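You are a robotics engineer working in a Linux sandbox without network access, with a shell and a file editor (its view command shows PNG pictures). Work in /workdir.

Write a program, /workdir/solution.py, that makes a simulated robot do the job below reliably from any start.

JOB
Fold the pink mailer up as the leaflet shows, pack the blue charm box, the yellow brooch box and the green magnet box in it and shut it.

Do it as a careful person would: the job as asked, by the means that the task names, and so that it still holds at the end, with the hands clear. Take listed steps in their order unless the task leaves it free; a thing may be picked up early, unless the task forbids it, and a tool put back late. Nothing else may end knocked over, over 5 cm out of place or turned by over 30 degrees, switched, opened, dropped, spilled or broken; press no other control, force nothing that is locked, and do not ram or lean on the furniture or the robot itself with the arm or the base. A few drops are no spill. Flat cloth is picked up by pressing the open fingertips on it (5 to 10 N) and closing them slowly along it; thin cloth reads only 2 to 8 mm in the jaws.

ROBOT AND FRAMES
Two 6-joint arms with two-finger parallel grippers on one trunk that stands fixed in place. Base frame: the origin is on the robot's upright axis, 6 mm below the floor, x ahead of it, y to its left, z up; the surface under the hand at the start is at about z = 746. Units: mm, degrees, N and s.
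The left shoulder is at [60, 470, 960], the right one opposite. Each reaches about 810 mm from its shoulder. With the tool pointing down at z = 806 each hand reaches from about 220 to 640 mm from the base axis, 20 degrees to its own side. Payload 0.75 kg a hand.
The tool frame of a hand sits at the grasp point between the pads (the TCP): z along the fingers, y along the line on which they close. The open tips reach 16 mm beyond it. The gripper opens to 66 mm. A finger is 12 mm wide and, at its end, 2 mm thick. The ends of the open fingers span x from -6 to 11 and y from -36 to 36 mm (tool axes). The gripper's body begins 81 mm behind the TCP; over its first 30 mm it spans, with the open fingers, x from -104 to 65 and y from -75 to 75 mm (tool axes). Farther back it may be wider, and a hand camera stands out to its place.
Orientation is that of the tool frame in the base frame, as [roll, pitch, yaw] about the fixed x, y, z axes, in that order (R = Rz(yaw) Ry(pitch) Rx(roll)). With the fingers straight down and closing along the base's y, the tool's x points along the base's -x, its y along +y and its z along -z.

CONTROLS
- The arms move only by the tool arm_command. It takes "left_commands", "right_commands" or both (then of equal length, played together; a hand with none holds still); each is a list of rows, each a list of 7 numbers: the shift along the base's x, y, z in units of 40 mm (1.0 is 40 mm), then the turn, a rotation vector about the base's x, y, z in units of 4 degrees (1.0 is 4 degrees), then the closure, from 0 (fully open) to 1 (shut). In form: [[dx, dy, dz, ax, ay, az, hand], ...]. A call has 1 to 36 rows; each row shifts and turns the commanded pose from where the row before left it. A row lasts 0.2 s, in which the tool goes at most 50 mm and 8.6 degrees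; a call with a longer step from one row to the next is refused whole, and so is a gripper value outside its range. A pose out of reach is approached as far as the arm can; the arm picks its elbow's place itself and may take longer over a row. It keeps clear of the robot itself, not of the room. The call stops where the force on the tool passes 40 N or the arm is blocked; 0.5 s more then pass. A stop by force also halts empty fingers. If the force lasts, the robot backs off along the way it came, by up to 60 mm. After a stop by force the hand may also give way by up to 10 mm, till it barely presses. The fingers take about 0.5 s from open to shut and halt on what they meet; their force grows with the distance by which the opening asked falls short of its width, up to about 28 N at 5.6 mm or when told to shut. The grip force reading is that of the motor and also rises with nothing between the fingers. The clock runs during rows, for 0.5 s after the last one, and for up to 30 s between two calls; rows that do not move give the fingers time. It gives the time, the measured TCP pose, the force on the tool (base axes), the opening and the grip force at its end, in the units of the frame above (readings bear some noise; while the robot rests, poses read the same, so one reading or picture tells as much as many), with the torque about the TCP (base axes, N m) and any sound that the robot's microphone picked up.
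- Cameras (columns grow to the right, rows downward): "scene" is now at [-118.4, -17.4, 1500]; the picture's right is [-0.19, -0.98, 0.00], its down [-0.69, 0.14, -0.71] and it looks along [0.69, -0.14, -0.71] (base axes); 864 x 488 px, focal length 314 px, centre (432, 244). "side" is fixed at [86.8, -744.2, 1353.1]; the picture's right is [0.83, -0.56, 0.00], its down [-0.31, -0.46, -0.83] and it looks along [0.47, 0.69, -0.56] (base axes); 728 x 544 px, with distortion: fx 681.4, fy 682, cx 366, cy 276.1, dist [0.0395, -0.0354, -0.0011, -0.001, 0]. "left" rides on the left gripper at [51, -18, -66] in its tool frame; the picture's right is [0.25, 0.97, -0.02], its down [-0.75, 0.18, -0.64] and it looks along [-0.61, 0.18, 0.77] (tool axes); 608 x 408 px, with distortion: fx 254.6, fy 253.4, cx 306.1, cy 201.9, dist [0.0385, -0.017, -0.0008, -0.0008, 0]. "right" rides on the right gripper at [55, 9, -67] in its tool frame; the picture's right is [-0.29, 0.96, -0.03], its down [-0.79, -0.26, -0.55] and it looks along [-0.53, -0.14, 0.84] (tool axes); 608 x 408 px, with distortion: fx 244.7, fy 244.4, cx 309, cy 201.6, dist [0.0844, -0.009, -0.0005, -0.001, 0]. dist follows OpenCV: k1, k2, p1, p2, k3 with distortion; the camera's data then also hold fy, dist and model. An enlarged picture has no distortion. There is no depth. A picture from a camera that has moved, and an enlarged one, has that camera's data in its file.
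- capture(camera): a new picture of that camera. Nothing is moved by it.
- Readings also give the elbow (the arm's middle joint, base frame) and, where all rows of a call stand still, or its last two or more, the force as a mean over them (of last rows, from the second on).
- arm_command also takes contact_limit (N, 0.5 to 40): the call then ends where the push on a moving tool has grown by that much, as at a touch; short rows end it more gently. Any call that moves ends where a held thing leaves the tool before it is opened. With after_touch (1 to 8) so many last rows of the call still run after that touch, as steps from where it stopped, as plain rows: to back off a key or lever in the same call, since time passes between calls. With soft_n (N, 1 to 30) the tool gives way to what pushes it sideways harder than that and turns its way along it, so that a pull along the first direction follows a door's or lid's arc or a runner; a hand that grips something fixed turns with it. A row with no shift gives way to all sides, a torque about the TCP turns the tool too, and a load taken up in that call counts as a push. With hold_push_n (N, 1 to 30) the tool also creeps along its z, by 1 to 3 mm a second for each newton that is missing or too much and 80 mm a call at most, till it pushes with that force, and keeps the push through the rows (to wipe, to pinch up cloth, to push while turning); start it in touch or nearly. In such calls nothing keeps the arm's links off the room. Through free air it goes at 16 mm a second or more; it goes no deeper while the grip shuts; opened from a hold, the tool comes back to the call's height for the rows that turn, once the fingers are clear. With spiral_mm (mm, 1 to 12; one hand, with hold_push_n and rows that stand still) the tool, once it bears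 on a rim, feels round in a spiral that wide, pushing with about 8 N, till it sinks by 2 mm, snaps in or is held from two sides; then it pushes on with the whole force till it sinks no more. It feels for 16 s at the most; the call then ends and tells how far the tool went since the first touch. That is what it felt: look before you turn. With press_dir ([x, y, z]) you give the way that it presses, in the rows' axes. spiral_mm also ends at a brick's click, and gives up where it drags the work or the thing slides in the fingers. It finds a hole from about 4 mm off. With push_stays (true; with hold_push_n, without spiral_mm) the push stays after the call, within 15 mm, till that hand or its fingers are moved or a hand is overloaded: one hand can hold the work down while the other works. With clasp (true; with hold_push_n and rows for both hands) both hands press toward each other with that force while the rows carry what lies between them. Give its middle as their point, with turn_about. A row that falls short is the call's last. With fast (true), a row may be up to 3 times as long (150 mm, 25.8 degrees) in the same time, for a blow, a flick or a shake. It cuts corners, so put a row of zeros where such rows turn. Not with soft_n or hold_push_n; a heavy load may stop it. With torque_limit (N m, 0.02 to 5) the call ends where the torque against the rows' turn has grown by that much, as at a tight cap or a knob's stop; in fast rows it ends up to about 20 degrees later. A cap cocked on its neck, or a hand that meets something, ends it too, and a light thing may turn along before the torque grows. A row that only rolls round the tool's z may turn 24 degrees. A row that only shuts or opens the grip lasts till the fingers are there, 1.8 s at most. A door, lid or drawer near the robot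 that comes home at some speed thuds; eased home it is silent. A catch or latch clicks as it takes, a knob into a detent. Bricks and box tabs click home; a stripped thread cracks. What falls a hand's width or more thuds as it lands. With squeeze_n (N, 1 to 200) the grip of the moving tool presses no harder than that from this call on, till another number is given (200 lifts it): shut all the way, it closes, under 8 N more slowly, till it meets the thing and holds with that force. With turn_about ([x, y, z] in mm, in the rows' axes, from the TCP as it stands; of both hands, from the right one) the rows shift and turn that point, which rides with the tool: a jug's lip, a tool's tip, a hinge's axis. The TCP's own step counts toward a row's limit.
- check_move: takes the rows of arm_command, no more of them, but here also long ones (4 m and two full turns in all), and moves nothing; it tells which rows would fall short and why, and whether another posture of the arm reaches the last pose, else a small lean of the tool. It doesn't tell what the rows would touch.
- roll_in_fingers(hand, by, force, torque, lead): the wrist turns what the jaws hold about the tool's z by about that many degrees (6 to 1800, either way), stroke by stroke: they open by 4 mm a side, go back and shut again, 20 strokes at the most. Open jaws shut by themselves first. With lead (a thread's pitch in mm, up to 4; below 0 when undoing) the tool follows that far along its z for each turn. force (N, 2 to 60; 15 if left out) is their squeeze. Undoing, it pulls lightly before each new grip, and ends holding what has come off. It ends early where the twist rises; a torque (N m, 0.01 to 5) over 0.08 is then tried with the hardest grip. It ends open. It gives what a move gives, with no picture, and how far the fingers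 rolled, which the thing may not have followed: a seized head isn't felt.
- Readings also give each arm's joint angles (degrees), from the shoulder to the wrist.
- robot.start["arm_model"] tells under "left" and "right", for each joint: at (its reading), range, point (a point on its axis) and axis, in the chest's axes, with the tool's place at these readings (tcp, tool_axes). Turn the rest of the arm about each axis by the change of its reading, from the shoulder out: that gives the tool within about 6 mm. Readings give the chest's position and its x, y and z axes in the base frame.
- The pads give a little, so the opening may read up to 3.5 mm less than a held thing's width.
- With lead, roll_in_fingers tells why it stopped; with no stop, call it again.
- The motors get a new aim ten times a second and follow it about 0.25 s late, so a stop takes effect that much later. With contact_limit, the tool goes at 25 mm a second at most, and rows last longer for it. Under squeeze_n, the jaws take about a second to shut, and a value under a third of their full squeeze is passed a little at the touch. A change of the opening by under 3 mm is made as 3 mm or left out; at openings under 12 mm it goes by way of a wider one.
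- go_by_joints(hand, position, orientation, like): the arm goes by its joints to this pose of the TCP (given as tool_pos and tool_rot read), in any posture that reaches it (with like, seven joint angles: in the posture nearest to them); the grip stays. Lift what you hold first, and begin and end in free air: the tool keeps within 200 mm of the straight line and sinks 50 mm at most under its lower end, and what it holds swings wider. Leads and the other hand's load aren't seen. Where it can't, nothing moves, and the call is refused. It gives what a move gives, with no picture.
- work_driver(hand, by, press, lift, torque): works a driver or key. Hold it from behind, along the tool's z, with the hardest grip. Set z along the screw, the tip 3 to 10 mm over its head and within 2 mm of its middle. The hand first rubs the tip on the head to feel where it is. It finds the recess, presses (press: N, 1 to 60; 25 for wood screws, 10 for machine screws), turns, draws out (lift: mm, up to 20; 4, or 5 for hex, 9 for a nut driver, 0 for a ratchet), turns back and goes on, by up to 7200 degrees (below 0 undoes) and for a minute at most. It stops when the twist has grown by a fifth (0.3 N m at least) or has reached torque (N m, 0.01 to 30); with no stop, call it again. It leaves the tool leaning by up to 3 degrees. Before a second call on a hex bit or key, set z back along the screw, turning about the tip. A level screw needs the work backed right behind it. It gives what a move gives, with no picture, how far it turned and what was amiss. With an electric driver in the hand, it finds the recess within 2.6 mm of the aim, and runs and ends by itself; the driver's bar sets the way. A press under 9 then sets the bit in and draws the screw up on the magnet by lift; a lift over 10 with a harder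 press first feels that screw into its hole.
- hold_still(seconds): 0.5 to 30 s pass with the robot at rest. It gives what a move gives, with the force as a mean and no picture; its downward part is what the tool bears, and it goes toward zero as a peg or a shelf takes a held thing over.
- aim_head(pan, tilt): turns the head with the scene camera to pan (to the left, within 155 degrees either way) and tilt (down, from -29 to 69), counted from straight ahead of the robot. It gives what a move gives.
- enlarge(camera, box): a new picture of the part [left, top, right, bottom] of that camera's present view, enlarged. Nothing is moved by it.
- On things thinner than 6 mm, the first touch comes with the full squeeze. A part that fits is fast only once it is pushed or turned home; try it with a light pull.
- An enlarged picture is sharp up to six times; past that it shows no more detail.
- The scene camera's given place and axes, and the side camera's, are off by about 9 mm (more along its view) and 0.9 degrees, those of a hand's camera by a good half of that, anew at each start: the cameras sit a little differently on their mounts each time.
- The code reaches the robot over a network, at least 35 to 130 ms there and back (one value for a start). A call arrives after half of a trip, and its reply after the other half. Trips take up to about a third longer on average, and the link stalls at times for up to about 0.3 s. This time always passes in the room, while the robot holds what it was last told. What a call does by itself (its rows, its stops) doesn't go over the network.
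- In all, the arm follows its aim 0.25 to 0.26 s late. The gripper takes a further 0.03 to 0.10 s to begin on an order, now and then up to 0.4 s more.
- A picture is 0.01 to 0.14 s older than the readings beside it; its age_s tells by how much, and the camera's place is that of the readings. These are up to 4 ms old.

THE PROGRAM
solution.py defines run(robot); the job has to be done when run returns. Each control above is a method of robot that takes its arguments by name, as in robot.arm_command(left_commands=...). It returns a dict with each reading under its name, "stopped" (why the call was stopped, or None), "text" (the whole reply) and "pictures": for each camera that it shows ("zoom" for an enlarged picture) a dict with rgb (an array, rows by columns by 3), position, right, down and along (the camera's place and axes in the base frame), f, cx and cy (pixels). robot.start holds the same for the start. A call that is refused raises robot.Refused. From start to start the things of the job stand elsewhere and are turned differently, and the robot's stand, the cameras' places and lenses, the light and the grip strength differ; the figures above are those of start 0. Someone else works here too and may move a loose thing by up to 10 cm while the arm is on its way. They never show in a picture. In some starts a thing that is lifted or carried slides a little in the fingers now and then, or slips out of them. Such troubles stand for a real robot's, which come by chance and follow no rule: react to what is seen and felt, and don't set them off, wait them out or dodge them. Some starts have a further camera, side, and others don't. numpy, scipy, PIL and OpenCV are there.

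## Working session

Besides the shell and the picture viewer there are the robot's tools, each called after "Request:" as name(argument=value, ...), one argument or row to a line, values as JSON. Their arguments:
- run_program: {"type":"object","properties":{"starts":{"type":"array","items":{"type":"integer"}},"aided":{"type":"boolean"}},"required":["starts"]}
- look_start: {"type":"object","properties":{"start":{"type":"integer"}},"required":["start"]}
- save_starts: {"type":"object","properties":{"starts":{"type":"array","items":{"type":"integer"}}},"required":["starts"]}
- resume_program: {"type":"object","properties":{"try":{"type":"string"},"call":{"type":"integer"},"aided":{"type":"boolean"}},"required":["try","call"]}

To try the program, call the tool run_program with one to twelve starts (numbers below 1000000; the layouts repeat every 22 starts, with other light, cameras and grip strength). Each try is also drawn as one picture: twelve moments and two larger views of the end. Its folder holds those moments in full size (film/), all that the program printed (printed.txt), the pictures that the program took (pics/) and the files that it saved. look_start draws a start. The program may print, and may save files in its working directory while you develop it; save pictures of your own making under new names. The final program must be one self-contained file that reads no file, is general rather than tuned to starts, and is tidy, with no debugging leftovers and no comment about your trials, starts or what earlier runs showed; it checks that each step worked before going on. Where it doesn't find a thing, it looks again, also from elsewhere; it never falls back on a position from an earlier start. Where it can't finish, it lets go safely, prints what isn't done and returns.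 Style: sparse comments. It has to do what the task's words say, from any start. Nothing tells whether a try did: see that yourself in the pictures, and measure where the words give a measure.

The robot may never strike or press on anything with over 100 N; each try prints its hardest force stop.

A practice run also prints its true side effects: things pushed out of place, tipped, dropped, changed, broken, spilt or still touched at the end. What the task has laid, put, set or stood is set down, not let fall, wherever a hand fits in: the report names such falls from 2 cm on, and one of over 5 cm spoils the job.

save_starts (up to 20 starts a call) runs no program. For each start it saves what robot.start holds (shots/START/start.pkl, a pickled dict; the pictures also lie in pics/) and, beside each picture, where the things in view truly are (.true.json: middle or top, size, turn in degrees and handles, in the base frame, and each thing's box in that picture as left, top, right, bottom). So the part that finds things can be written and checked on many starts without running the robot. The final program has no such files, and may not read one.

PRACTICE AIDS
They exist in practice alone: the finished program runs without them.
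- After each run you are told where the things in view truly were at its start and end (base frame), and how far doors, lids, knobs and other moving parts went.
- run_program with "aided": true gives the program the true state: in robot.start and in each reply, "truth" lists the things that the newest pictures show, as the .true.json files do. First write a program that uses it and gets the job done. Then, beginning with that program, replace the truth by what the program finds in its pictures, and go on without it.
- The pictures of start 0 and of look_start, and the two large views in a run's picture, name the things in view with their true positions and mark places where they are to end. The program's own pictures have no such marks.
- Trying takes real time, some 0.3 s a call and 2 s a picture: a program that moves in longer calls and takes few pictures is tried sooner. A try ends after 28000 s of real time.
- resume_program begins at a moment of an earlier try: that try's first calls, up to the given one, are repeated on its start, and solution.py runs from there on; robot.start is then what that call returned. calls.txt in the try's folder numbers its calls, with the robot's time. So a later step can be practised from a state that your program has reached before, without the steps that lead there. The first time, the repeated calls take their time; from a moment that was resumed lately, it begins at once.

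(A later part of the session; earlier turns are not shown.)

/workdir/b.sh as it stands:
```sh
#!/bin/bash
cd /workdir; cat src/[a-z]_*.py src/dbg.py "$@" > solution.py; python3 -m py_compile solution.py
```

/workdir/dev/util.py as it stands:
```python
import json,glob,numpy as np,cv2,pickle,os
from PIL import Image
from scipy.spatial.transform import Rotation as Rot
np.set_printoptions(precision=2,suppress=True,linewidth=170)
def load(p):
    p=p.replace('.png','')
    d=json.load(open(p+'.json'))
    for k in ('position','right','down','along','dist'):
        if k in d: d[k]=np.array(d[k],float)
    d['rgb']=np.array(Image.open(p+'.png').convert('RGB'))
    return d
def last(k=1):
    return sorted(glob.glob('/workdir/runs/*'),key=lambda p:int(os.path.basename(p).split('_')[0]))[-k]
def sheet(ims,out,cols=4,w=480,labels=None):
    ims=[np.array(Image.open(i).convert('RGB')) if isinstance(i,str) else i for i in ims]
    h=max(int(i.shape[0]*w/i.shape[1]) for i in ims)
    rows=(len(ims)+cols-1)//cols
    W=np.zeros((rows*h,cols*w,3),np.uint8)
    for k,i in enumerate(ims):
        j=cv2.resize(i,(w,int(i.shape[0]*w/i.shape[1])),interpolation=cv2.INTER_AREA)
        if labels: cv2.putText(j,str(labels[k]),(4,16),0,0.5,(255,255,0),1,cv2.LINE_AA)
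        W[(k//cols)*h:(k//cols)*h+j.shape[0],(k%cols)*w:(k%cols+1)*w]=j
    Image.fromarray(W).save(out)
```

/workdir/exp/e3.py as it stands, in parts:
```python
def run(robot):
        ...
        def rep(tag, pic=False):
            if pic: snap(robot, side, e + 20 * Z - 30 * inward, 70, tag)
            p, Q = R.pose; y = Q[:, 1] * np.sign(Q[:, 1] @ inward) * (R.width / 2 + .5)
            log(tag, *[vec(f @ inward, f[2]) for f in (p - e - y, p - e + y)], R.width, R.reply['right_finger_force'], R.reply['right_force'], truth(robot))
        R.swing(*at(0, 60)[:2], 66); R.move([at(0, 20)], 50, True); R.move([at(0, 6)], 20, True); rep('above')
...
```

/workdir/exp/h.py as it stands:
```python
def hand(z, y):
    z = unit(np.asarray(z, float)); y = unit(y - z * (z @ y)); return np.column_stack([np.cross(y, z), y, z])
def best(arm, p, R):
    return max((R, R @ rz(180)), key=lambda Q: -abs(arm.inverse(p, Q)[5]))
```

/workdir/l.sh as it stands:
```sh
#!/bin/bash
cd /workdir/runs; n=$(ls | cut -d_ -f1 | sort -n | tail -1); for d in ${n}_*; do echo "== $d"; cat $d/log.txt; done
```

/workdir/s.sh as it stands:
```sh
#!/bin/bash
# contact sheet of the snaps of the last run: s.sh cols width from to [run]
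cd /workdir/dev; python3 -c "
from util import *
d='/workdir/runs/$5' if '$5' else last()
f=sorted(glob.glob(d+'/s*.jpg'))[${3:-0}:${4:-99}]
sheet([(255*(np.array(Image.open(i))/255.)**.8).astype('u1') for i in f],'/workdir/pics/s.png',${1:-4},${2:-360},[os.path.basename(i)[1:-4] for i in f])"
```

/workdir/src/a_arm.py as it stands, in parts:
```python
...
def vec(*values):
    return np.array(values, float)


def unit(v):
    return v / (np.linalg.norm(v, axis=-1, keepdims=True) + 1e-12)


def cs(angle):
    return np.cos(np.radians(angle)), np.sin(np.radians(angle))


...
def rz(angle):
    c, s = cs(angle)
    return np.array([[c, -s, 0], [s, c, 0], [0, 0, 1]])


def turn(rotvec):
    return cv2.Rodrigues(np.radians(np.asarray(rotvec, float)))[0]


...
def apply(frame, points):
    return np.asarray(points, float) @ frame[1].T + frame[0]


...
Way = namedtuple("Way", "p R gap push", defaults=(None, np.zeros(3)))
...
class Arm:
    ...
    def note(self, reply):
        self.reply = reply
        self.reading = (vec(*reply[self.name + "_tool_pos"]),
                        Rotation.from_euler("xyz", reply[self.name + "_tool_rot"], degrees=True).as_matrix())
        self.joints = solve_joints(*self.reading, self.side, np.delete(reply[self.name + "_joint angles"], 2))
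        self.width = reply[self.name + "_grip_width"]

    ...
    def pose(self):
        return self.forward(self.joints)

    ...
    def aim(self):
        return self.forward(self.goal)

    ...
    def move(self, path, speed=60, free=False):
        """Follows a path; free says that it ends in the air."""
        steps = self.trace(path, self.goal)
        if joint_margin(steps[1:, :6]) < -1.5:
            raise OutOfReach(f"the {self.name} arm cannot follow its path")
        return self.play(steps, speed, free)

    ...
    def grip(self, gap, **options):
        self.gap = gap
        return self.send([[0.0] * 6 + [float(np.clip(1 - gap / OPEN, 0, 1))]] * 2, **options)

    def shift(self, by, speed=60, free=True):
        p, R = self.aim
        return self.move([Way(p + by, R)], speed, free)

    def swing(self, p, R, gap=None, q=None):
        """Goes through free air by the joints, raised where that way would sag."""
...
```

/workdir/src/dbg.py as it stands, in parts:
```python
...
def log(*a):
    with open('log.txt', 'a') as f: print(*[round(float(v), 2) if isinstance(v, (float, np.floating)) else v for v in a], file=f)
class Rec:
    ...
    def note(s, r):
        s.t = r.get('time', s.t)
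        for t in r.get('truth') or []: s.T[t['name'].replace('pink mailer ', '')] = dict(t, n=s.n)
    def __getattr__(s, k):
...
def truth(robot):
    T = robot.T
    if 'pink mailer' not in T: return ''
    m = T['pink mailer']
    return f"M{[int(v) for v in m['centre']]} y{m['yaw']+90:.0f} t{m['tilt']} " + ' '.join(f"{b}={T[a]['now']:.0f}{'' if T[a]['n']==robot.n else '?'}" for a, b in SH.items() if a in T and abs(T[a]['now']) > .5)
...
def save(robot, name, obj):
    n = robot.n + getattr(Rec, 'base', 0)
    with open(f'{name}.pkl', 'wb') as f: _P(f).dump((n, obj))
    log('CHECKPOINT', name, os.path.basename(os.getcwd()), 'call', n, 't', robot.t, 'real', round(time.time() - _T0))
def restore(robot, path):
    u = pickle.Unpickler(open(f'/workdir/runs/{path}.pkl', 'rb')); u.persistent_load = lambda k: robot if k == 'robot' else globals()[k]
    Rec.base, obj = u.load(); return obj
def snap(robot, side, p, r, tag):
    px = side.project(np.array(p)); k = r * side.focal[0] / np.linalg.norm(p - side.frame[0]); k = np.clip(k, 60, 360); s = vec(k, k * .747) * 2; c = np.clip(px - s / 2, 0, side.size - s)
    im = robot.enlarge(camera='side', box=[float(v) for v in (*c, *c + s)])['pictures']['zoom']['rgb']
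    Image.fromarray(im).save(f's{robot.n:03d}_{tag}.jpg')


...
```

View /workdir/pics/s.png

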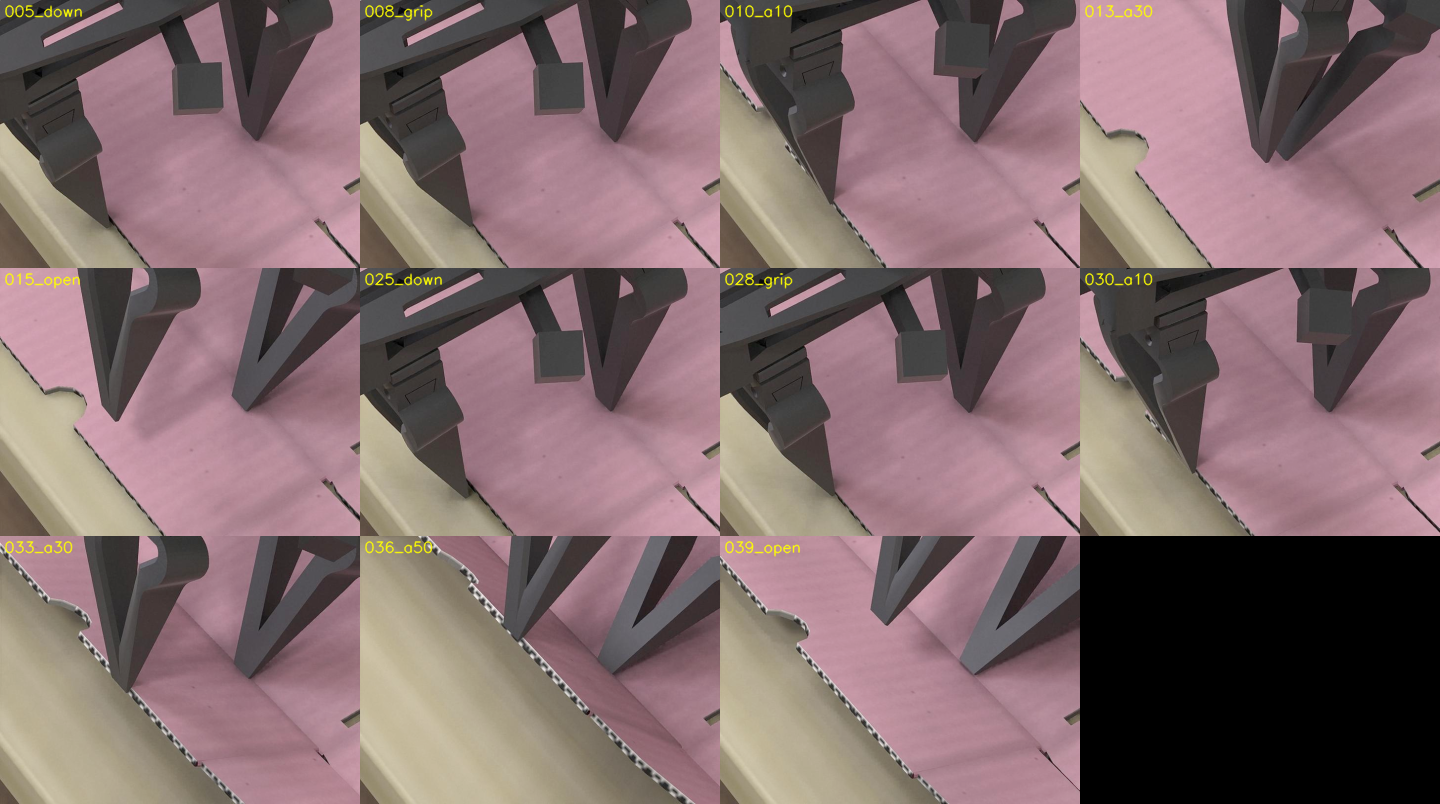

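```bash
cd /workdir && cat > exp/e6.py <<'EOF'
def run(robot):
    robot = Rec(robot)
    L, R, head, M, side = restore(robot, '017_start0/out')
    R.shift(-38 * Z, 30); R.shift(-R.aim[1][:, 2] * 40, 30); R.shift(60 * Z); log(truth(robot))
    m = robot.T['pink mailer']; M = (vec(m['centre'][0] - 1.7, m['centre'][1] - 2.5, 0), rz(m['yaw'] + 90))
    h = apply(M, (0, 135, 3)); d = unit((h - L.shoulder) * [1, 1, 0]); Q = best(L, h, hand(d * .6 - Z, np.cross(Z, d)))
    L.swing(h + 100 * Z, Q, 66); L.move([Way(h + 8 * Z, Q)], 60, True); L.move([Way(h, Q), Way(h, Q, None, -6 * Z)], 20); log(L.pose[0] - h, L.goal, L.reply['left_force'])
    inward = M[1] @ X; e = apply(M, (-56.5, -40, 1.5)); c, s = cs(12)
    z = inward * s - Z * c; up = inward * c + Z * s; Q = best(R, e, hand(z, up))
    def at(a, r, off=0): c, s = cs(a); return e - inward * (r * c + off * s) + Z * (r * s - off * c)
    def rep(tag, pic=False):
        if pic: snap(robot, side, e + 20 * Z, 130, tag)
        f = R.pose[0] - e; log(tag, vec(f @ inward, f[2]), R.reply['right_force'], truth(robot))
    R.swing(at(0, 75) + 100 * Z, Q, 0); R.move([Way(at(5, 75), Q)], 50, True)
    for top in (70, 90, 110, 130, 150, 170):
        P = [Way(at(a, 55, 3), Q) for a in range(10, top + 1, 10)]
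        R.move(P, 60); rep(f'a{top}', top in (90, 130, 170))
        R.move(P[::-1], 80); rep('out')
        for t in (5,): R.note(robot.hold_still(seconds=t)); rep('wait')
    for t in (20, 30): R.note(robot.hold_still(seconds=t)); rep('wait')
    R.move([Way(at(a, 90), Q) for a in (45, 90, 130, 170)], 80)
    for low in (110, 80, 50):
        P = [Way(at(a, 55, -3), Q) for a in range(170, low - 1, -10)]
        R.move(P, 60); rep(f'b{low}')
        R.move(P[::-1], 80); rep('out')
    for t in (20,): R.note(robot.hold_still(seconds=t)); rep('wait')
    save(robot, 'out', (L, R, head, M, side))
EOF
./b.sh exp/h.py exp/e6.py
```

```text
(no output)
```

Request:
resume_program(
  try="017_start0",
  call=88,
  aided=true,
)

```text
start 0: the program ran to its end; ended at 369 s after 39 calls; force stops 0; side effects: mailer left side is still touched; mailer left roll is still touched; picture: runs/018_start0/film.png
truly, at the start (base frame, mm): pink mailer middle [407.0, -212.0, 747.0], turned -87.0 degrees; blue charm box middle [514.0, 93.0, 759.0], turned -51.0 degrees; pink mailer inside top [411.0, -212.0, 749.0], turned -87.0 degrees; yellow brooch box middle [340.0, 71.0, 759.0], turned -22.0 degrees; green magnet box middle [420.0, 90.0, 759.0], turned 131.0 degrees; white order tray middle [423.0, 79.0, 752.0], turned -85.0 degrees; pink mailer left inner wall middle [397.0, -18.0, 747.0], turned to 0.0 degrees (shut 90.0, open 0.0); pink mailer left wall top middle [398.0, -52.0, 747.0], turned to 0.0 degrees (shut 90.0, open 0.0); pink mailer left outer wall middle [400.0, -87.0, 747.0], turned to -0.0 degrees (shut 90.0, open 0.0); pink mailer left front ear middle [314.0, -102.0, 747.0], turned to -0.0 degrees (shut 90.0, open 0.0); pink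 mailer front wall middle [320.0, -217.0, 747.0], turned to 0.0 degrees (shut 90.0, open 0.0); pink mailer left back ear middle [487.0, -92.0, 747.0], turned to 0.0 degrees (shut 90.0, open 0.0); apple doll arm middle [542.0, 261.0, 767.0], turned -87.0 degrees; pink mailer right front ear middle [327.0, -332.0, 747.0], turned to -0.0 degrees (shut 90.0, open 0.0); pink mailer right outer wall middle [414.0, -337.0, 747.0], turned to -0.0 degrees (shut 90.0, open 0.0); pink mailer back wall middle [495.0, -207.0, 747.0], turned to -0.0 degrees (shut 90.0, open 0.0)
truly, at the end (base frame, mm): pink mailer middle [457.0, -211.0, 747.0], turned -82.0 degrees; blue charm box middle [514.0, 94.0, 759.0], turned -51.0 degrees; pink mailer inside top [461.0, -210.0, 749.0], turned -82.0 degrees; yellow brooch box middle [340.0, 72.0, 759.0], turned -23.0 degrees; green magnet box middle [421.0, 91.0, 759.0], turned 130.0 degrees; pink mailer left wall top middle [434.0, -52.0, 747.0], turned to -0.1 degrees (shut 90.0, open 0.0); pink mailer left outer wall middle [439.0, -87.0, 747.0], turned to -0.0 degrees (shut 90.0, open 0.0); pink mailer left inner wall middle [429.0, -19.0, 748.0], turned to 1.0 degrees (shut 90.0, open 0.0); pink mailer front wall middle [386.0, -221.0, 775.0], turned to 61.3 degrees (shut 90.0, open 0.0); pink mailer left front ear middle [367.0, -108.0, 772.0], turned to -9.6 degrees (shut 90.0, open 0.0); pink mailer left back ear middle [526.0, -85.0, 748.0], turned to 1.3 degrees (shut 90.0, open 0.0); pink mailer right outer wall middle [475.0, -334.0, 748.0], turned to 0.6 degrees (shut 90.0, open 0.0); pink mailer right front ear middle [401.0, -335.0, 773.0], turned to -5.0 degrees (shut 90.0, open 0.0); pink mailer back wall middle [544.0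, -198.0, 747.0], turned to 0.0 degrees (shut 90.0, open 0.0); pink mailer right wall top middle [480.0, -369.0, 748.0], turned to 0.5 degrees (shut 90.0, open 0.0); pink mailer right back ear middle [559.0, -312.0, 748.0], turned to 0.8 degrees (shut 90.0, open 0.0)
truly, parts that move: pink mailer left inner wall turns from 90 (shut) to 0 (open) degrees: 0 at the start, 0 to 1 on the way, 1 at the end; pink mailer left wall top turns from 90 (shut) to 0 (open) degrees: 0 at the start, -0.1 to 2 on the way, -0.1 at the end; pink mailer left outer wall turns from 90 (shut) to 0 (open) degrees: -0 at the start, -2.6 to 2.3 on the way, -0 at the end; pink mailer left front ear turns from 90 (shut) to 0 (open) degrees: -0 at the start, -54.6 to -0 on the way, -9.6 at the end; pink mailer front wall turns from 90 (shut) to 0 (open) degrees: 0 at the start, 0 to 145.8 on the way, 61.3 at the end; pink mailer left back ear turns from 90 (shut) to 0 (open) degrees: 0 at the start, 0 to 2 on the way, 1.3 at the end; pink mailer right front ear turns from 90 (shut) to 0 (open) degrees: -0 at the start, -15.2 to 0.1 on the way, -5 at the end; pink mailer right outer wall turns from 90 (shut) to 0 (open) degrees: -0 at the start, -0 to 0.6 on the way, 0.6 at the end
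```

```bash
cd /workdir && ./l.sh | cut -c1-260 | sed 's/  */ /g'; ./s.sh 4 360
```

```text
== 018_start0
M[449, -206, 816] y4 t14 F=24
[-1.2 -1.6 2.7] [53.7 56.2 61.3 4.1 31. 0.1] [10.2, -16.3, 11.2]
a70 [-26.3 48.6] [-10.1, -7.5, 0.8] M[451, -207, 752] y6 t3 F=69 Lfe=-1 Lbe=2 Lo=2 Li=1
out [-59.7 5.6] [-2.6, -0.3, 6.3] M[452, -207, 747] y7 t0 F=19 Lfe=-1 Lbe=1 Li=1
wait [-59.7 5.6] [-3.0, -0.7, 6.4] M[452, -207, 747] y7 t0 F=19 Lfe=-1 Lbe=1 Li=1
a90 [-4.9 53.2] [-10.4, -6.0, 1.3] M[458, -207, 750] y9 t2 F=80 Lfe=-1 Lbe=2 Lo=2 Li=1
out [-55.8 6.1] [2.4, 0.3, 3.9] M[458, -207, 747] y9 t0 F=39 Lfe=-1 Lbe=1 Li=1 Lw=1
wait [-55.8 6.1] [1.1, 1.5, 4.0] M[458, -207, 747] y9 t0 F=39 Lfe=-1 Lbe=1 Li=1 Lw=1
a110 [14.6 53.4] [-11.2, -4.9, 3.8] M[459, -207, 747] y9 t0 F=97 Lfe=-8 Lbe=1 Li=1 Lw=1?
out [-56.3 7. ] [3.7, 1.8, 4.2] M[459, -207, 747] y9 t0 F=48 Lfe=-1 Lbe=1 Li=1 Lw=1
wait [-56.3 6.9] [2.1, 0.9, 3.7] M[459, -207, 747] y9 t0 F=48 Lfe=-1 Lbe=1 Li=1 Lw=1
a130 [31.7 46.8] [-11.9, -6.2, 7.2] M[461, -207, 747] y10 t0 F=114 Lfe=-32 Lbe=1 Li=1 Lw=1?
out [-54.7 5.8] [3.3, 1.8, 3.4] M[461, -207, 747] y10 t0 F=66 Lfe=-12 Lbe=1 Li=1 Lw=1
wait [-54.7 5.8] [3.4, 1.9, 2.2] M[461, -207, 747] y10 t0 F=66 Lfe=-12 Lbe=1 Li=1 Lw=1
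a150 [47.7 35.7] [-8.6, -3.5, 7.9] M[461, -207, 747] y10 t0 F=136 Lfe=-55 Lbe=1 Li=1 Lw=1? Rfe=-1
out [-56.3 7.2] [3.5, 2.1, 4.4] M[461, -207, 747] y10 t0 F=77 Lfe=-25 Lbe=1 Li=1 Lw=1 Rfe=-1
wait [-56.3 7.2] [2.9, 2.0, 4.3] M[461, -207, 747] y10 t0 F=77 Lfe=-25 Lbe=1 Li=1 Lw=1 Rfe=-1
a170 [59.6 27.4] [-11.2, -6.0, 19.1] M[467, -206, 747] y12 t0 F=146 Lfe=-54 Lbe=1 Li=1 Lw=1? Rfe=-15
out [-56.6 6. ] [3.1, 0.7, 3.7] M[467, -206, 747] y12 t0 F=78 Lfe=-27 Lbe=1 Li=1 Lw=1 Rfe=-5
wait [-56.7 6. ] [2.3, 1.4, 3.3] M[467, -206, 747] y12 t0 F=78 Lfe=-27 Lbe=1 Li=1 Lw=1 Rfe=-5
wait [-56.7 5.9] [2.2, 2.3, 4.0] M[467, -206, 747] y12 t0 F=78 Lfe=-27 Lbe=1 Li=1 Lw=1 Rfe=-5
wait [-56.8 5.8] [1.8, 1.2, 3.2] M[467, -206, 747] y12 t0 F=78 Lfe=-27 Lbe=1 Li=1 Lw=1 Rfe=-5
b110 [21.8 51.5] [8.3, 5.0, -4.3] M[467, -206, 747] y12 t0 F=78 Lfe=-27 Lbe=1 Li=1 Lw=1? Rfe=-5 Rbe=1?
out [55.5 6.8] [-7.3, -4.5, 3.7] M[467, -206, 747] y12 t0 F=78 Lfe=-27 Lbe=1 Li=1 Lw=1? Rfe=-5 Rbe=1
b80 [-4. 56.8] [9.7, 5.5, -3.2] M[459, -210, 748] y9 t1 F=69 Lfe=-23 Lbe=1 Lo=-3 Lt=2 Li=1 Lw=1? Rfe=-5 Rbe=1? Ro=1
out [55.3 6.5] [-9.1, -4.8, 3.1] M[459, -210, 748] y9 t0 F=74 Lfe=-23 Lbe=1 Lo=-1 Li=1 Lw=1? Rfe=-5 Rbe=1 Ro=1
b50 [-31.5 46.6] [7.4, 6.8, -3.2] M[457, -211, 747] y8 t0 F=46 Lfe=-5 Lbe=1 Li=1 Lw=1? Rfe=-5 Rbe=1? Ro=1
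out [54.9 6.4] [-7.0, -4.9, 3.8] M[457, -211, 747] y8 t0 F=61 Lfe=-10 Lbe=1 Li=1 Lw=1? Rfe=-5 Rbe=1 Ro=1
wait [55. 6.4] [-6.9, -4.9, 3.1] M[457, -211, 747] y8 t0 F=61 Lfe=-10 Lbe=1 Li=1 Lw=1? Rfe=-5 Rbe=1 Ro=1
CHECKPOINT out 018_start0 call 127 t 368.5 real 312
```

```bash
cd /workdir && python3 -c "
from PIL import Image
im=Image.open('runs/017_start0/film.png'); im.crop((0,600,1280,1000)).save('pics/s.png')"; python3 - <<'EOF'
import json,glob,numpy as np
for s in range(22):
    T={}
    for f in glob.glob(f'/workdir/shots/{s}/pics/*.true.json'):
        d=json.load(open(f)); d=d if isinstance(d,list) else d.get('things',d)
        for t in d: T[t['name']]=t
    m=T['pink mailer']; t=T.get('white order tray')
    print(s,np.int32(m['centre'][:2]),round(m['yaw']+90),'dL',int(np.hypot(m['centre'][0]-60,m['centre'][1]-470)),'dR',int(np.hypot(m['centre'][0]-60,m['centre'][1]+470)), 'tray',t and np.int32(t['centre'][:2]),t and round(t['yaw']+90))
print(T['pink mailer']); print(T['pink mailer front wall']); print(T['blue charm box'])
EOF
```

```text
0 [ 407 -212] 3 dL 765 dR 432 tray [423  79] 5
1 [ 328 -200] -7 dL 721 dR 380 tray [328 162] 237
2 [ 372 -267] -18 dL 800 dR 372 tray [299  47] 1
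3 [ 404 -231] -14 dL 780 dR 418 tray [440  59] 169
4 [ 352 -175] -17 dL 708 dR 415 tray [344 126] -6
5 [ 306 -220] -10 dL 732 dR 350 tray [330 182] 67
6 [ 410 -276] 59 dL 824 dR 400 tray [426  68] 14
7 [ 392 -240] -28 dL 783 dR 403 tray [400 159] -88
8 [ 382 -274] -15 dL 810 dR 376 tray [371 116] 265
9 [ 449 -196] -34 dL 771 dR 475 tray [409 194] -64
10 [ 334 -254] -56 dL 774 dR 348 tray [438  14] -8
11 [ 408 -236] 6 dL 787 dR 419 tray [373 149] 266
12 [ 328 -362] 15 dL 874 dR 288 tray [405 -45] -12
13 [ 353 -433] 37 dL 949 dR 295 tray [360  26] 61
14 [ 378 -296] 16 dL 829 dR 362 tray [390   4] -17
15 [ 469 -234] -23 dL 814 dR 472 tray None None
16 [ 368 -335] 6 dL 861 dR 336 tray [437  -4] -23
17 [ 333 -138] 11 dL 666 dR 429 tray [324 245] -82
18 [ 384 -319] -27 dL 852 dR 357 tray [409  61] -6
19 [ 397 -326] 18 dL 864 dR 366 tray [367 -21] 13
20 [ 378 -159] -4 dL 704 dR 444 tray [340 142] 10
21 [ 430 -229] -4 dL 790 dR 441 tray [377 139] -74
{'name': 'pink mailer', 'centre': [430.0, -229.0, 736.0], 'size': [186.0, 113.0, 3.0], 'yaw': -94.0, 'tilt': 0, 'foot_top_z': [735.0, 738.0], 'box': [-14, -8, 155, 137]}
{'name': 'pink mailer front wall', 'centre': [343.0, -223.0, 736.0], 'moves': 'turns', 'axis': [0.07, 1.0, 0.0], 'pivot': [374.0, -225.0, 736.0], 'now': 0.0, 'shut_open': [90.0, 0.0], 'box': [-14, -12, 147, 50]}
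{'name': 'blue charm box', 'centre': [357.0, 211.0, 747.0], 'size': [66.0, 43.0, 17.0], 'yaw': 145.0, 'tilt': 0, 'foot_top_z': [739.0, 756.0], 'box': [392, 73, 463, 140]}
```

View /workdir/pics/s.png

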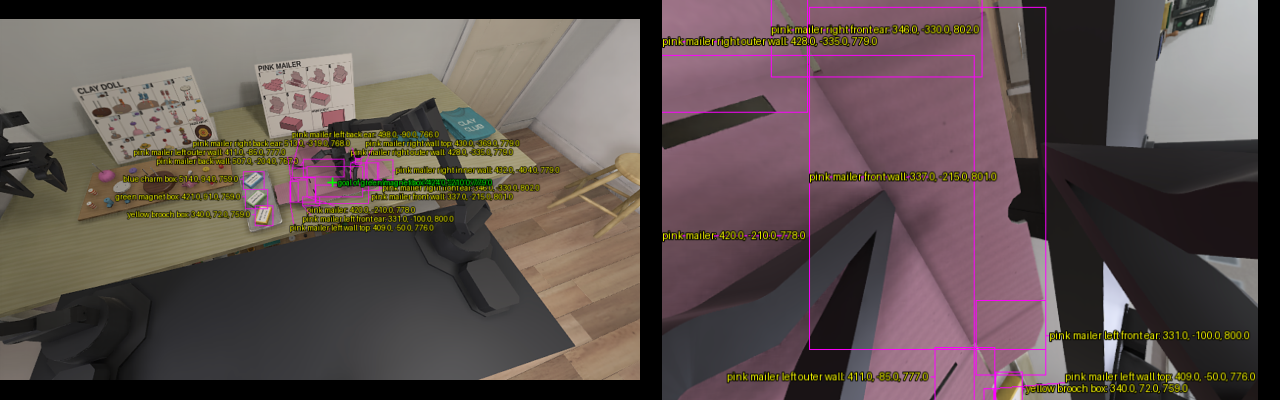

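```bash
cd /workdir && cat > exp/e3.py <<'EOF'
def run(robot):
    robot = Rec(robot)
    L, R, head, M, side = restore(robot, '009_start0/cal')
    M0 = vec(407, -212, 0) - M[0]
    def frame():
        m = robot.T['pink mailer']; M = (vec(*m['centre'][:2], 0) - M0, rz(m['yaw'] + 90)); return apply(M, (-56.5, -35, 1.5))
    inward = M[1] @ X; e = apply(M, (-56.5, -35, 1.5))
    Q0 = best(R, e, hand(-Z, inward)); ax = np.cross(Z, inward)
    def at(a, h=0, push=0, gap=None):
        T = turn(ax * a); return Way(e + T @ (-35 * inward + (h - .3) * Z), turn(ax * (a - 3.5)) @ Q0, gap, -push * Z)
    def rep(tag, pic=False):
        if pic: snap(robot, side, e + 30 * Z - 10 * inward, 90, tag)
        p, Q = R.pose; y = Q[:, 1] * np.sign(Q[:, 1] @ inward) * (R.width / 2 + .5)
        log(tag, *[vec(f @ inward, f[2]) for f in (p - e - y, p - e + y)], R.width, R.reply['right_finger_force'], R.reply['right_force'], truth(robot))
    def P(x, z, al=0, gap=None): return Way(e + x * inward + z * Z, turn(ax * al) @ Q0, gap)
    def trap(th, d, extra=0, h=0):
        c, s = cs(th); xo = -63 * c - 1.5 * s + .1 * d; z = 63 * s - 1.5 * c - d; xi = -(z - 1.5 / max(c, 1e-3)) * c / s if c > .01 else 1.5
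        return P((xo + xi) / 2, z + h, 0, float(np.clip(xi - xo - 1 + extra, 0, 66)))
    R.swing(*at(0, 60)[:2], 59); R.move([at(0, 20)], 50, True); R.move([at(0, 6)], 20, True); rep('above')
    R.move([at(0, 0), at(0, 0, 9)], 10); rep('down')
    R.grip(0, squeeze_n=7); rep('grip')
    for a0 in (0, 28):
        R.move([at(a, 0, 9) for a in range(a0, a0 + 29, 4)], 20); rep(f'a{a0+28}', 1)
    R.grip(66, squeeze_n=200); rep('open')
    R.move([at(56, 0, 0), at(56, 30)], 30); rep('away')
    def regrip(d):
        nonlocal e
        e = frame(); th = robot.T['front wall']['now']
        R.move([trap(th, d, 12, 30), trap(th, d, 12)], 50); rep('set')
        R.move([trap(t, d, -3) for t in np.linspace(th, 90, 12)], 30); R.grip(0); rep('gripped', th < 30)
    def release(tag, wait=0):
        if wait: R.note(robot.hold_still(seconds=wait))
        R.move([P(-15, 48, 0, 66), P(-15, 80, 0, 66)], 30); rep(tag)
    regrip(16); save(robot, 'gripped', (L, R, head, M, side)); release('rel1')
    regrip(25); release('rel2')
    regrip(25); release('rel3')
    regrip(25); release('rel4 after 20 s', 20)
    regrip(25); 
    def arc(a): c, s = cs(a); return P(-38 * c, 38 * s, a - 90)
    R.move([arc(a) for a in range(90, 146, 5)], 60); rep('over', 1)
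    R.move([arc(a) for a in range(145, 89, -5)], 60); release('rel5')
    e = frame(); th = robot.T['front wall']['now']
    def edge(a, r, push=0): c, s = cs(a); return Way(e - r * c * inward + r * s * Z, rz(-90) @ Q0, 0, -push * Z)
    R.move([edge(th, 90)], 80);  R.move([edge(th, 68)], 40, True); R.move([edge(th, 63), edge(th, 63, 6)], 20); rep('top', 1)
    R.move([edge(a, 63, 6) for a in np.linspace(th, 110, 8)], 30); rep('top110', 1)
    R.move([edge(a, 62, 3) for a in np.linspace(115, 175, 12)], 30); rep('top175', 1)
    R.move([edge(a, 62) for a in np.linspace(175, 120, 12)] + [edge(115, 90)], 40); rep('rel6', 1)
    save(robot, 'out', (L, R, head, M, side))
EOF
./b.sh exp/h.py exp/e3.py
```

```text
(no output)
```

Request:
resume_program(
  try="009_start0",
  call=46,
  aided=true,
)

```text
start 0: the program crashed; ended at 137 s after 11 calls; force stops 0; side effects: mailer is still touched; picture: runs/019_start0/film.png
truly, at the start (base frame, mm): pink mailer middle [407.0, -212.0, 747.0], turned -87.0 degrees; blue charm box middle [514.0, 93.0, 759.0], turned -51.0 degrees; pink mailer inside top [411.0, -212.0, 749.0], turned -87.0 degrees; yellow brooch box middle [340.0, 71.0, 759.0], turned -22.0 degrees; green magnet box middle [420.0, 90.0, 759.0], turned 131.0 degrees; white order tray middle [423.0, 79.0, 752.0], turned -85.0 degrees; pink mailer left inner wall middle [397.0, -18.0, 747.0], turned to 0.0 degrees (shut 90.0, open 0.0); pink mailer left wall top middle [398.0, -52.0, 747.0], turned to 0.0 degrees (shut 90.0, open 0.0); pink mailer left outer wall middle [400.0, -87.0, 747.0], turned to -0.0 degrees (shut 90.0, open 0.0); pink mailer left front ear middle [314.0, -102.0, 747.0], turned to -0.0 degrees (shut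 90.0, open 0.0); pink mailer front wall middle [320.0, -217.0, 747.0], turned to 0.0 degrees (shut 90.0, open 0.0); pink mailer left back ear middle [487.0, -92.0, 747.0], turned to 0.0 degrees (shut 90.0, open 0.0); apple doll arm middle [542.0, 261.0, 767.0], turned -87.0 degrees; pink mailer right front ear middle [327.0, -332.0, 747.0], turned to -0.0 degrees (shut 90.0, open 0.0); pink mailer right outer wall middle [414.0, -337.0, 747.0], turned to -0.0 degrees (shut 90.0, open 0.0); pink mailer back wall middle [495.0, -207.0, 747.0], turned to -0.0 degrees (shut 90.0, open 0.0)
truly, at the end (base frame, mm): pink mailer middle [433.0, -211.0, 761.0], turned -87.0 degrees; blue charm box middle [514.0, 93.0, 759.0], turned -51.0 degrees; pink mailer inside top [437.0, -210.0, 762.0], turned -87.0 degrees; yellow brooch box middle [340.0, 71.0, 759.0], turned -22.0 degrees; green magnet box middle [421.0, 90.0, 759.0], turned 131.0 degrees; pink mailer front wall middle [346.0, -215.0, 769.0], turned to 0.1 degrees (shut 90.0, open 0.0); pink mailer right front ear middle [353.0, -330.0, 770.0], turned to 0.0 degrees (shut 90.0, open 0.0); pink mailer right outer wall middle [440.0, -335.0, 761.0], turned to 0.0 degrees (shut 90.0, open 0.0); pink mailer right wall top middle [441.0, -370.0, 761.0], turned to 0.0 degrees (shut 90.0, open 0.0); pink mailer left front ear middle [341.0, -100.0, 769.0], turned to 0.0 degrees (shut 90.0, open 0.0); pink mailer back wall middle [521.0, -206.0, 753.0], turned to 2.3 degrees (shut 90.0, open 0.0); pink mailer left outer wall middle [426.0, -86.0, 760.0], turned to 0.0 degrees (shut 90.0, open 0.0); pink mailer right back ear middle [525.0, -321.0, 754.0], turned to 0.0 degrees (shut 90.0, open 0.0); pink mailer right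 inner wall middle [443.0, -404.0, 761.0], turned to 0.0 degrees (shut 90.0, open 0.0); pink mailer left wall top middle [424.0, -51.0, 760.0], turned to 0.0 degrees (shut 90.0, open 0.0); pink mailer left back ear middle [513.0, -91.0, 753.0], turned to 0.2 degrees (shut 90.0, open 0.0)
truly, parts that move: pink mailer left inner wall turns from 90 (shut) to 0 (open) degrees: 0 at the start, 0 to 0 on the way, 0 at the end; pink mailer left wall top turns from 90 (shut) to 0 (open) degrees: 0 at the start, 0 to 0 on the way, 0 at the end; pink mailer left outer wall turns from 90 (shut) to 0 (open) degrees: -0 at the start, -0 to 0.1 on the way, 0 at the end; pink mailer left front ear turns from 90 (shut) to 0 (open) degrees: -0 at the start, -0 to -0 on the way, 0 at the end; pink mailer front wall turns from 90 (shut) to 0 (open) degrees: 0 at the start, 0 to 0.1 on the way, 0.1 at the end; pink mailer left back ear turns from 90 (shut) to 0 (open) degrees: 0 at the start, 0 to 0.2 on the way, 0.2 at the end; pink mailer right front ear turns from 90 (shut) to 0 (open) degrees: -0 at the start, -0 to -0 on the way, 0 at the end; pink mailer right outer wall turns from 90 (shut) to 0 (open) degrees: -0 at the start, -0 to -0 on the way, 0 at the end
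Traceback (most recent call last):
  File "solution.py", line 689, in run
    regrip(16); save(robot, 'gripped', (L, R, head, M, side)); release('rel1')
    ~~~~~~^^^^
  File "solution.py", line 684, in regrip
    R.move([trap(th, d, 12, 30), trap(th, d, 12)], 50); rep('set')
    ~~~~~~^^^^^^^^^^^^^^^^^^^^^^^^^^^^^^^^^^^^^^^^^^^^
  File "solution.py", line 221, in move
    raise OutOfReach(f"the {self.name} arm cannot follow its path")
<run_path>.OutOfReach: the right arm cannot follow its path
```

```bash
cd /workdir && ./l.sh | cut -c1-260 | sed 's/  */ /g'; ./s.sh 4 360
```

```text
== 019_start0
above [-66.8 4.8] [-5.8 8.3] 60.1 0.1 [1.0, 1.8, 4.1] M[407, -212, 747] y3 t0 
down [-66.4 -1.1] [-6.1 2.6] 59.4 0.0 [0.6, 1.8, 19.6] M[407, -212, 747] y3 t0 
grip [-65.9 -1.3] [-11.7 1.5] 53.3 6.0 [-3.0, 1.6, 25.3] M[407, -212, 747] y3 t0 
a28 [-38.1 12.6] [-23.9 6.1] 14.7 0.1 [-5.1, -2.6, 2.9] M[404, -213, 747] y3 t0 
a56 [-18.2 20.2] [-17.6 19.4] 0.0 0.0 [-11.6, -6.1, 3.4] M[404, -213, 747] y3 t0 
open [-39.3 52.9] [-0.9 2. ] 62.8 0.0 [-7.0, -5.6, 19.1] M[406, -212, 747] y3 t0 
away [-15. 73.7] [25.9 20.7] 65.9 0.2 [-12.8, -6.2, 2.2] M[433, -211, 761] y3 t6 B=2
```

```bash
cd /workdir && python3 - <<'EOF'
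s=open('exp/e3.py').read()
a=s.index("    R.swing(*at(0, 60)"); b=s.index("    def regrip")
s=s[:a]+'''    def O(x, z, al, push=0):
        T = turn(ax * al); return Way(e + x * inward + z * Z + T @ inward * 33.5, T @ Q0, None, -push * Z)
    def I(al, push=0, h=0):
        T = turn(ax * al); return Way(e + 3.5 * inward + 1.5 * Z - T @ (inward * 33 - h * Z), T @ Q0, None, -push * Z)
    R.swing(*O(-68, 60, -7)[:2], 66); R.move([O(-68, 20, -7)], 50, True); R.move([O(-68, 5, -7)], 20, True); rep('above')
    R.move([O(-68, -1.5, -7, 1), O(-60, -1.5, -7, 1)], 10); rep('slid')
    p, Q = R.pose; x0 = (p - e) @ inward - 33.3; e = e + (x0 + 63) * inward
    R.move([O(-63, -1.5, -2.6, 1), O(-63, -1.5, -2.6, 9)], 10); rep('down')
    R.grip(0, squeeze_n=6); rep('grip')
    for a0, a1 in ((0, 4), (8, 28), (32, 52)):
        R.move([I(a, 9) for a in range(a0, a1 + 1, 4)], 20); rep(f'a{a1}', 1)
        if R.width < 50: return
    R.grip(66, squeeze_n=200); rep('open')
    R.move([I(52, 0), I(52, 0, 30)], 30); rep('away')
'''+s[b:]
open('exp/e3.py','w').write(s)
EOF
./b.sh exp/h.py exp/e3.py
```

```text
(no output)
```

Request:
resume_program(
  try="009_start0",
  call=46,
  aided=true,
)

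```text
start 0: the program ran to its end; ended at 133 s after 10 calls; force stops 0; side effects: none; picture: runs/020_start0/film.png
truly, at the start (base frame, mm): pink mailer middle [407.0, -212.0, 747.0], turned -87.0 degrees; blue charm box middle [514.0, 93.0, 759.0], turned -51.0 degrees; pink mailer inside top [411.0, -212.0, 749.0], turned -87.0 degrees; yellow brooch box middle [340.0, 71.0, 759.0], turned -22.0 degrees; green magnet box middle [420.0, 90.0, 759.0], turned 131.0 degrees; white order tray middle [423.0, 79.0, 752.0], turned -85.0 degrees; pink mailer left inner wall middle [397.0, -18.0, 747.0], turned to 0.0 degrees (shut 90.0, open 0.0); pink mailer left wall top middle [398.0, -52.0, 747.0], turned to 0.0 degrees (shut 90.0, open 0.0); pink mailer left outer wall middle [400.0, -87.0, 747.0], turned to -0.0 degrees (shut 90.0, open 0.0); pink mailer left front ear middle [314.0, -102.0, 747.0], turned to -0.0 degrees (shut 90.0, open 0.0); pink mailer front wall middle [320.0, -217.0, 747.0], turned to 0.0 degrees (shut 90.0, open 0.0); pink mailer left back ear middle [487.0, -92.0, 747.0], turned to 0.0 degrees (shut 90.0, open 0.0); apple doll arm middle [542.0, 261.0, 767.0], turned -87.0 degrees; pink mailer right front ear middle [327.0, -332.0, 747.0], turned to -0.0 degrees (shut 90.0, open 0.0); pink mailer right outer wall middle [414.0, -337.0, 747.0], turned to -0.0 degrees (shut 90.0, open 0.0); pink mailer back wall middle [495.0, -207.0, 747.0], turned to -0.0 degrees (shut 90.0, open 0.0)
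truly, at the end (base frame, mm): pink mailer middle [409.0, -212.0, 747.0], turned -87.0 degrees; blue charm box middle [514.0, 93.0, 759.0], turned -51.0 degrees; pink mailer inside top [413.0, -212.0, 749.0], turned -87.0 degrees; yellow brooch box middle [340.0, 71.0, 759.0], turned -22.0 degrees; green magnet box middle [420.0, 90.0, 759.0], turned 131.0 degrees; pink mailer front wall middle [321.0, -217.0, 750.0], turned to 5.7 degrees (shut 90.0, open 0.0); pink mailer right front ear middle [329.0, -331.0, 750.0], turned to 0.0 degrees (shut 90.0, open 0.0); pink mailer right outer wall middle [416.0, -337.0, 747.0], turned to 0.0 degrees (shut 90.0, open 0.0); pink mailer right wall top middle [417.0, -372.0, 747.0], turned to -0.0 degrees (shut 90.0, open 0.0); pink mailer left front ear middle [316.0, -102.0, 750.0], turned to 0.0 degrees (shut 90.0, open 0.0); pink mailer back wall middle [497.0, -207.0, 747.0], turned to -0.0 degrees (shut 90.0, open 0.0); pink mailer left outer wall middle [402.0, -87.0, 747.0], turned to 0.0 degrees (shut 90.0, open 0.0); pink mailer right inner wall middle [419.0, -406.0, 747.0], turned to -0.0 degrees (shut 90.0, open 0.0); pink mailer right back ear middle [502.0, -322.0, 747.0], turned to 0.0 degrees (shut 90.0, open 0.0); pink mailer left wall top middle [400.0, -52.0, 747.0], turned to 0.0 degrees (shut 90.0, open 0.0); pink mailer left back ear middle [489.0, -93.0, 747.0], turned to 0.0 degrees (shut 90.0, open 0.0)
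truly, parts that move: pink mailer left inner wall turns from 90 (shut) to 0 (open) degrees: 0 at the start, 0 to 0 on the way, 0 at the end; pink mailer left wall top turns from 90 (shut) to 0 (open) degrees: 0 at the start, 0 to 0 on the way, 0 at the end; pink mailer left outer wall turns from 90 (shut) to 0 (open) degrees: -0 at the start, -0 to -0 on the way, 0 at the end; pink mailer left front ear turns from 90 (shut) to 0 (open) degrees: -0 at the start, -0 to -0 on the way, 0 at the end; pink mailer front wall turns from 90 (shut) to 0 (open) degrees: 0 at the start, 0 to 6.9 on the way, 5.7 at the end; pink mailer left back ear turns from 90 (shut) to 0 (open) degrees: 0 at the start, 0 to 0 on the way, 0 at the end; pink mailer right front ear turns from 90 (shut) to 0 (open) degrees: -0 at the start, -0 to -0 on the way, 0 at the end; pink mailer right outer wall turns from 90 (shut) to 0 (open) degrees: -0 at the start, -0 to -0 on the way, 0 at the end
```

```bash
cd /workdir && ./l.sh | cut -c1-260 | sed 's/  */ /g'; ./s.sh 4 360
```

```text
== 020_start0
above [-69.3 5.4] [-2.9 13.6] 65.9 0.1 [-0.5, 0.2, 4.2] M[407, -212, 747] y3 t0 
slid [-59.8 -1. ] [6.6 6.8] 65.9 0.0 [-10.1, -6.3, 6.1] M[411, -212, 747] y3 t0 
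down [-62.7 -1.2] [3.9 1.7] 65.7 0.0 [1.5, 3.7, 14.6] M[411, -212, 747] y3 t0 
grip [-62.5 -1.1] [3.6 1.6] 65.1 6.2 [-0.7, 1.1, 16.6] M[411, -212, 747] y3 t0 
a4 [-62.2 6.4] [3.7 1.7] 65.1 6.6 [-8.9, -6.1, 14.2] M[411, -212, 747] y3 t0 F=7
a28 [-41.6 23.5] [-1. 2.4] 44.7 0.1 [-6.7, -4.5, 5.9] M[409, -212, 747] y3 t0 F=6
```

```bash
cd /workdir && python3 - <<'EOF'
s=open('exp/e3.py').read()
a=s.index("    R.move([O(-68, -1.5, -7, 1)"); b=s.index("    def regrip")
s=s[:a]+'''    for top in (32, 52):
        R.move([O(-68, 5, -7)], 30, True)
        R.move([O(-68, -1.5, -7, 1), O(-61, -1.5, -7, 1)], 10); rep('slid')
        p, Q = R.pose; x0 = (p - e) @ inward - 33.3; e = e + (x0 + 63) * inward
        R.move([O(-63, -1.5, -2.6, 1), O(-63, -1.5, -2.6, 12)], 10); rep('down')
        R.grip(59, squeeze_n=10); rep('grip')
        R.move([I(a, 12) for a in range(0, top + 1, 4)], 60); rep(f'a{top}', 1)
        R.grip(66, squeeze_n=200); rep('open')
        R.move([I(top, 0), I(top, 0, 30)], 30); rep('away'); e = frame()
        if robot.T['front wall']['now'] > 20: break
        R.move([O(-68, 40, -7)], 60)
'''+s[b:]
open('exp/e3.py','w').write(s)
EOF
./b.sh exp/h.py exp/e3.py
```

```text
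(no output)
```

Request:
resume_program(
  try="009_start0",
  call=46,
  aided=true,
)

```text
start 0: the program crashed; ended at 226 s after 40 calls; force stops 0; side effects: mailer front is still touched; picture: runs/021_start0/film.png
truly, at the start (base frame, mm): pink mailer middle [407.0, -212.0, 747.0], turned -87.0 degrees; blue charm box middle [514.0, 93.0, 759.0], turned -51.0 degrees; pink mailer inside top [411.0, -212.0, 749.0], turned -87.0 degrees; yellow brooch box middle [340.0, 71.0, 759.0], turned -22.0 degrees; green magnet box middle [420.0, 90.0, 759.0], turned 131.0 degrees; white order tray middle [423.0, 79.0, 752.0], turned -85.0 degrees; pink mailer left inner wall middle [397.0, -18.0, 747.0], turned to 0.0 degrees (shut 90.0, open 0.0); pink mailer left wall top middle [398.0, -52.0, 747.0], turned to 0.0 degrees (shut 90.0, open 0.0); pink mailer left outer wall middle [400.0, -87.0, 747.0], turned to -0.0 degrees (shut 90.0, open 0.0); pink mailer left front ear middle [314.0, -102.0, 747.0], turned to -0.0 degrees (shut 90.0, open 0.0); pink mailer front wall middle [320.0, -217.0, 747.0], turned to 0.0 degrees (shut 90.0, open 0.0); pink mailer left back ear middle [487.0, -92.0, 747.0], turned to 0.0 degrees (shut 90.0, open 0.0); apple doll arm middle [542.0, 261.0, 767.0], turned -87.0 degrees; pink mailer right front ear middle [327.0, -332.0, 747.0], turned to -0.0 degrees (shut 90.0, open 0.0); pink mailer right outer wall middle [414.0, -337.0, 747.0], turned to -0.0 degrees (shut 90.0, open 0.0); pink mailer back wall middle [495.0, -207.0, 747.0], turned to -0.0 degrees (shut 90.0, open 0.0)
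truly, at the end (base frame, mm): pink mailer middle [520.0, -203.0, 751.0], turned -87.0 degrees; blue charm box middle [514.0, 94.0, 759.0], turned -51.0 degrees; pink mailer inside top [524.0, -202.0, 752.0], turned -87.0 degrees; yellow brooch box middle [340.0, 71.0, 759.0], turned -22.0 degrees; green magnet box middle [421.0, 90.0, 759.0], turned 131.0 degrees; pink mailer front wall middle [463.0, -206.0, 785.0], turned to 85.8 degrees (shut 90.0, open 0.0); pink mailer right front ear middle [469.0, -321.0, 784.0], turned to -0.2 degrees (shut 90.0, open 0.0); pink mailer right outer wall middle [527.0, -327.0, 751.0], turned to 0.0 degrees (shut 90.0, open 0.0); pink mailer left front ear middle [457.0, -91.0, 784.0], turned to -0.1 degrees (shut 90.0, open 0.0); pink mailer right wall top middle [529.0, -362.0, 751.0], turned to 0.0 degrees (shut 90.0, open 0.0); pink mailer back wall middle [608.0, -198.0, 747.0], turned to 3.0 degrees (shut 90.0, open 0.0); pink mailer right back ear middle [613.0, -313.0, 748.0], turned to 0.2 degrees (shut 90.0, open 0.0); pink mailer left outer wall middle [513.0, -78.0, 750.0], turned to 0.1 degrees (shut 90.0, open 0.0); pink mailer right inner wall middle [531.0, -396.0, 751.0], turned to 0.1 degrees (shut 90.0, open 0.0); pink mailer left wall top middle [511.0, -43.0, 750.0], turned to 0.0 degrees (shut 90.0, open 0.0); pink mailer left back ear middle [600.0, -83.0, 748.0], turned to 0.6 degrees (shut 90.0, open 0.0)
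truly, parts that move: pink mailer left inner wall turns from 90 (shut) to 0 (open) degrees: 0 at the start, 0 to 0 on the way, 0 at the end; pink mailer left wall top turns from 90 (shut) to 0 (open) degrees: 0 at the start, 0 to 0.1 on the way, 0 at the end; pink mailer left outer wall turns from 90 (shut) to 0 (open) degrees: -0 at the start, -0 to 0.1 on the way, 0.1 at the end; pink mailer left front ear turns from 90 (shut) to 0 (open) degrees: -0 at the start, -0.1 to -0 on the way, -0.1 at the end; pink mailer front wall turns from 90 (shut) to 0 (open) degrees: 0 at the start, 0 to 85.8 on the way, 85.8 at the end; pink mailer left back ear turns from 90 (shut) to 0 (open) degrees: 0 at the start, 0 to 0.6 on the way, 0.6 at the end; pink mailer right front ear turns from 90 (shut) to 0 (open) degrees: -0 at the start, -0.2 to -0 on the way, -0.2 at the end; pink mailer right outer wall turns from 90 (shut) to 0 (open) degrees: -0 at the start, -0 to -0 on the way, 0 at the end
Traceback (most recent call last):
  File "solution.py", line 704, in run
    R.move([arc(a) for a in range(90, 146, 5)], 60); rep('over', 1)
    ~~~~~~^^^^^^^^^^^^^^^^^^^^^^^^^^^^^^^^^^^^^^^^^
  File "solution.py", line 221, in move
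    raise OutOfReach(f"the {self.name} arm cannot follow its path")
<run_path>.OutOfReach: the right arm cannot follow its path
```

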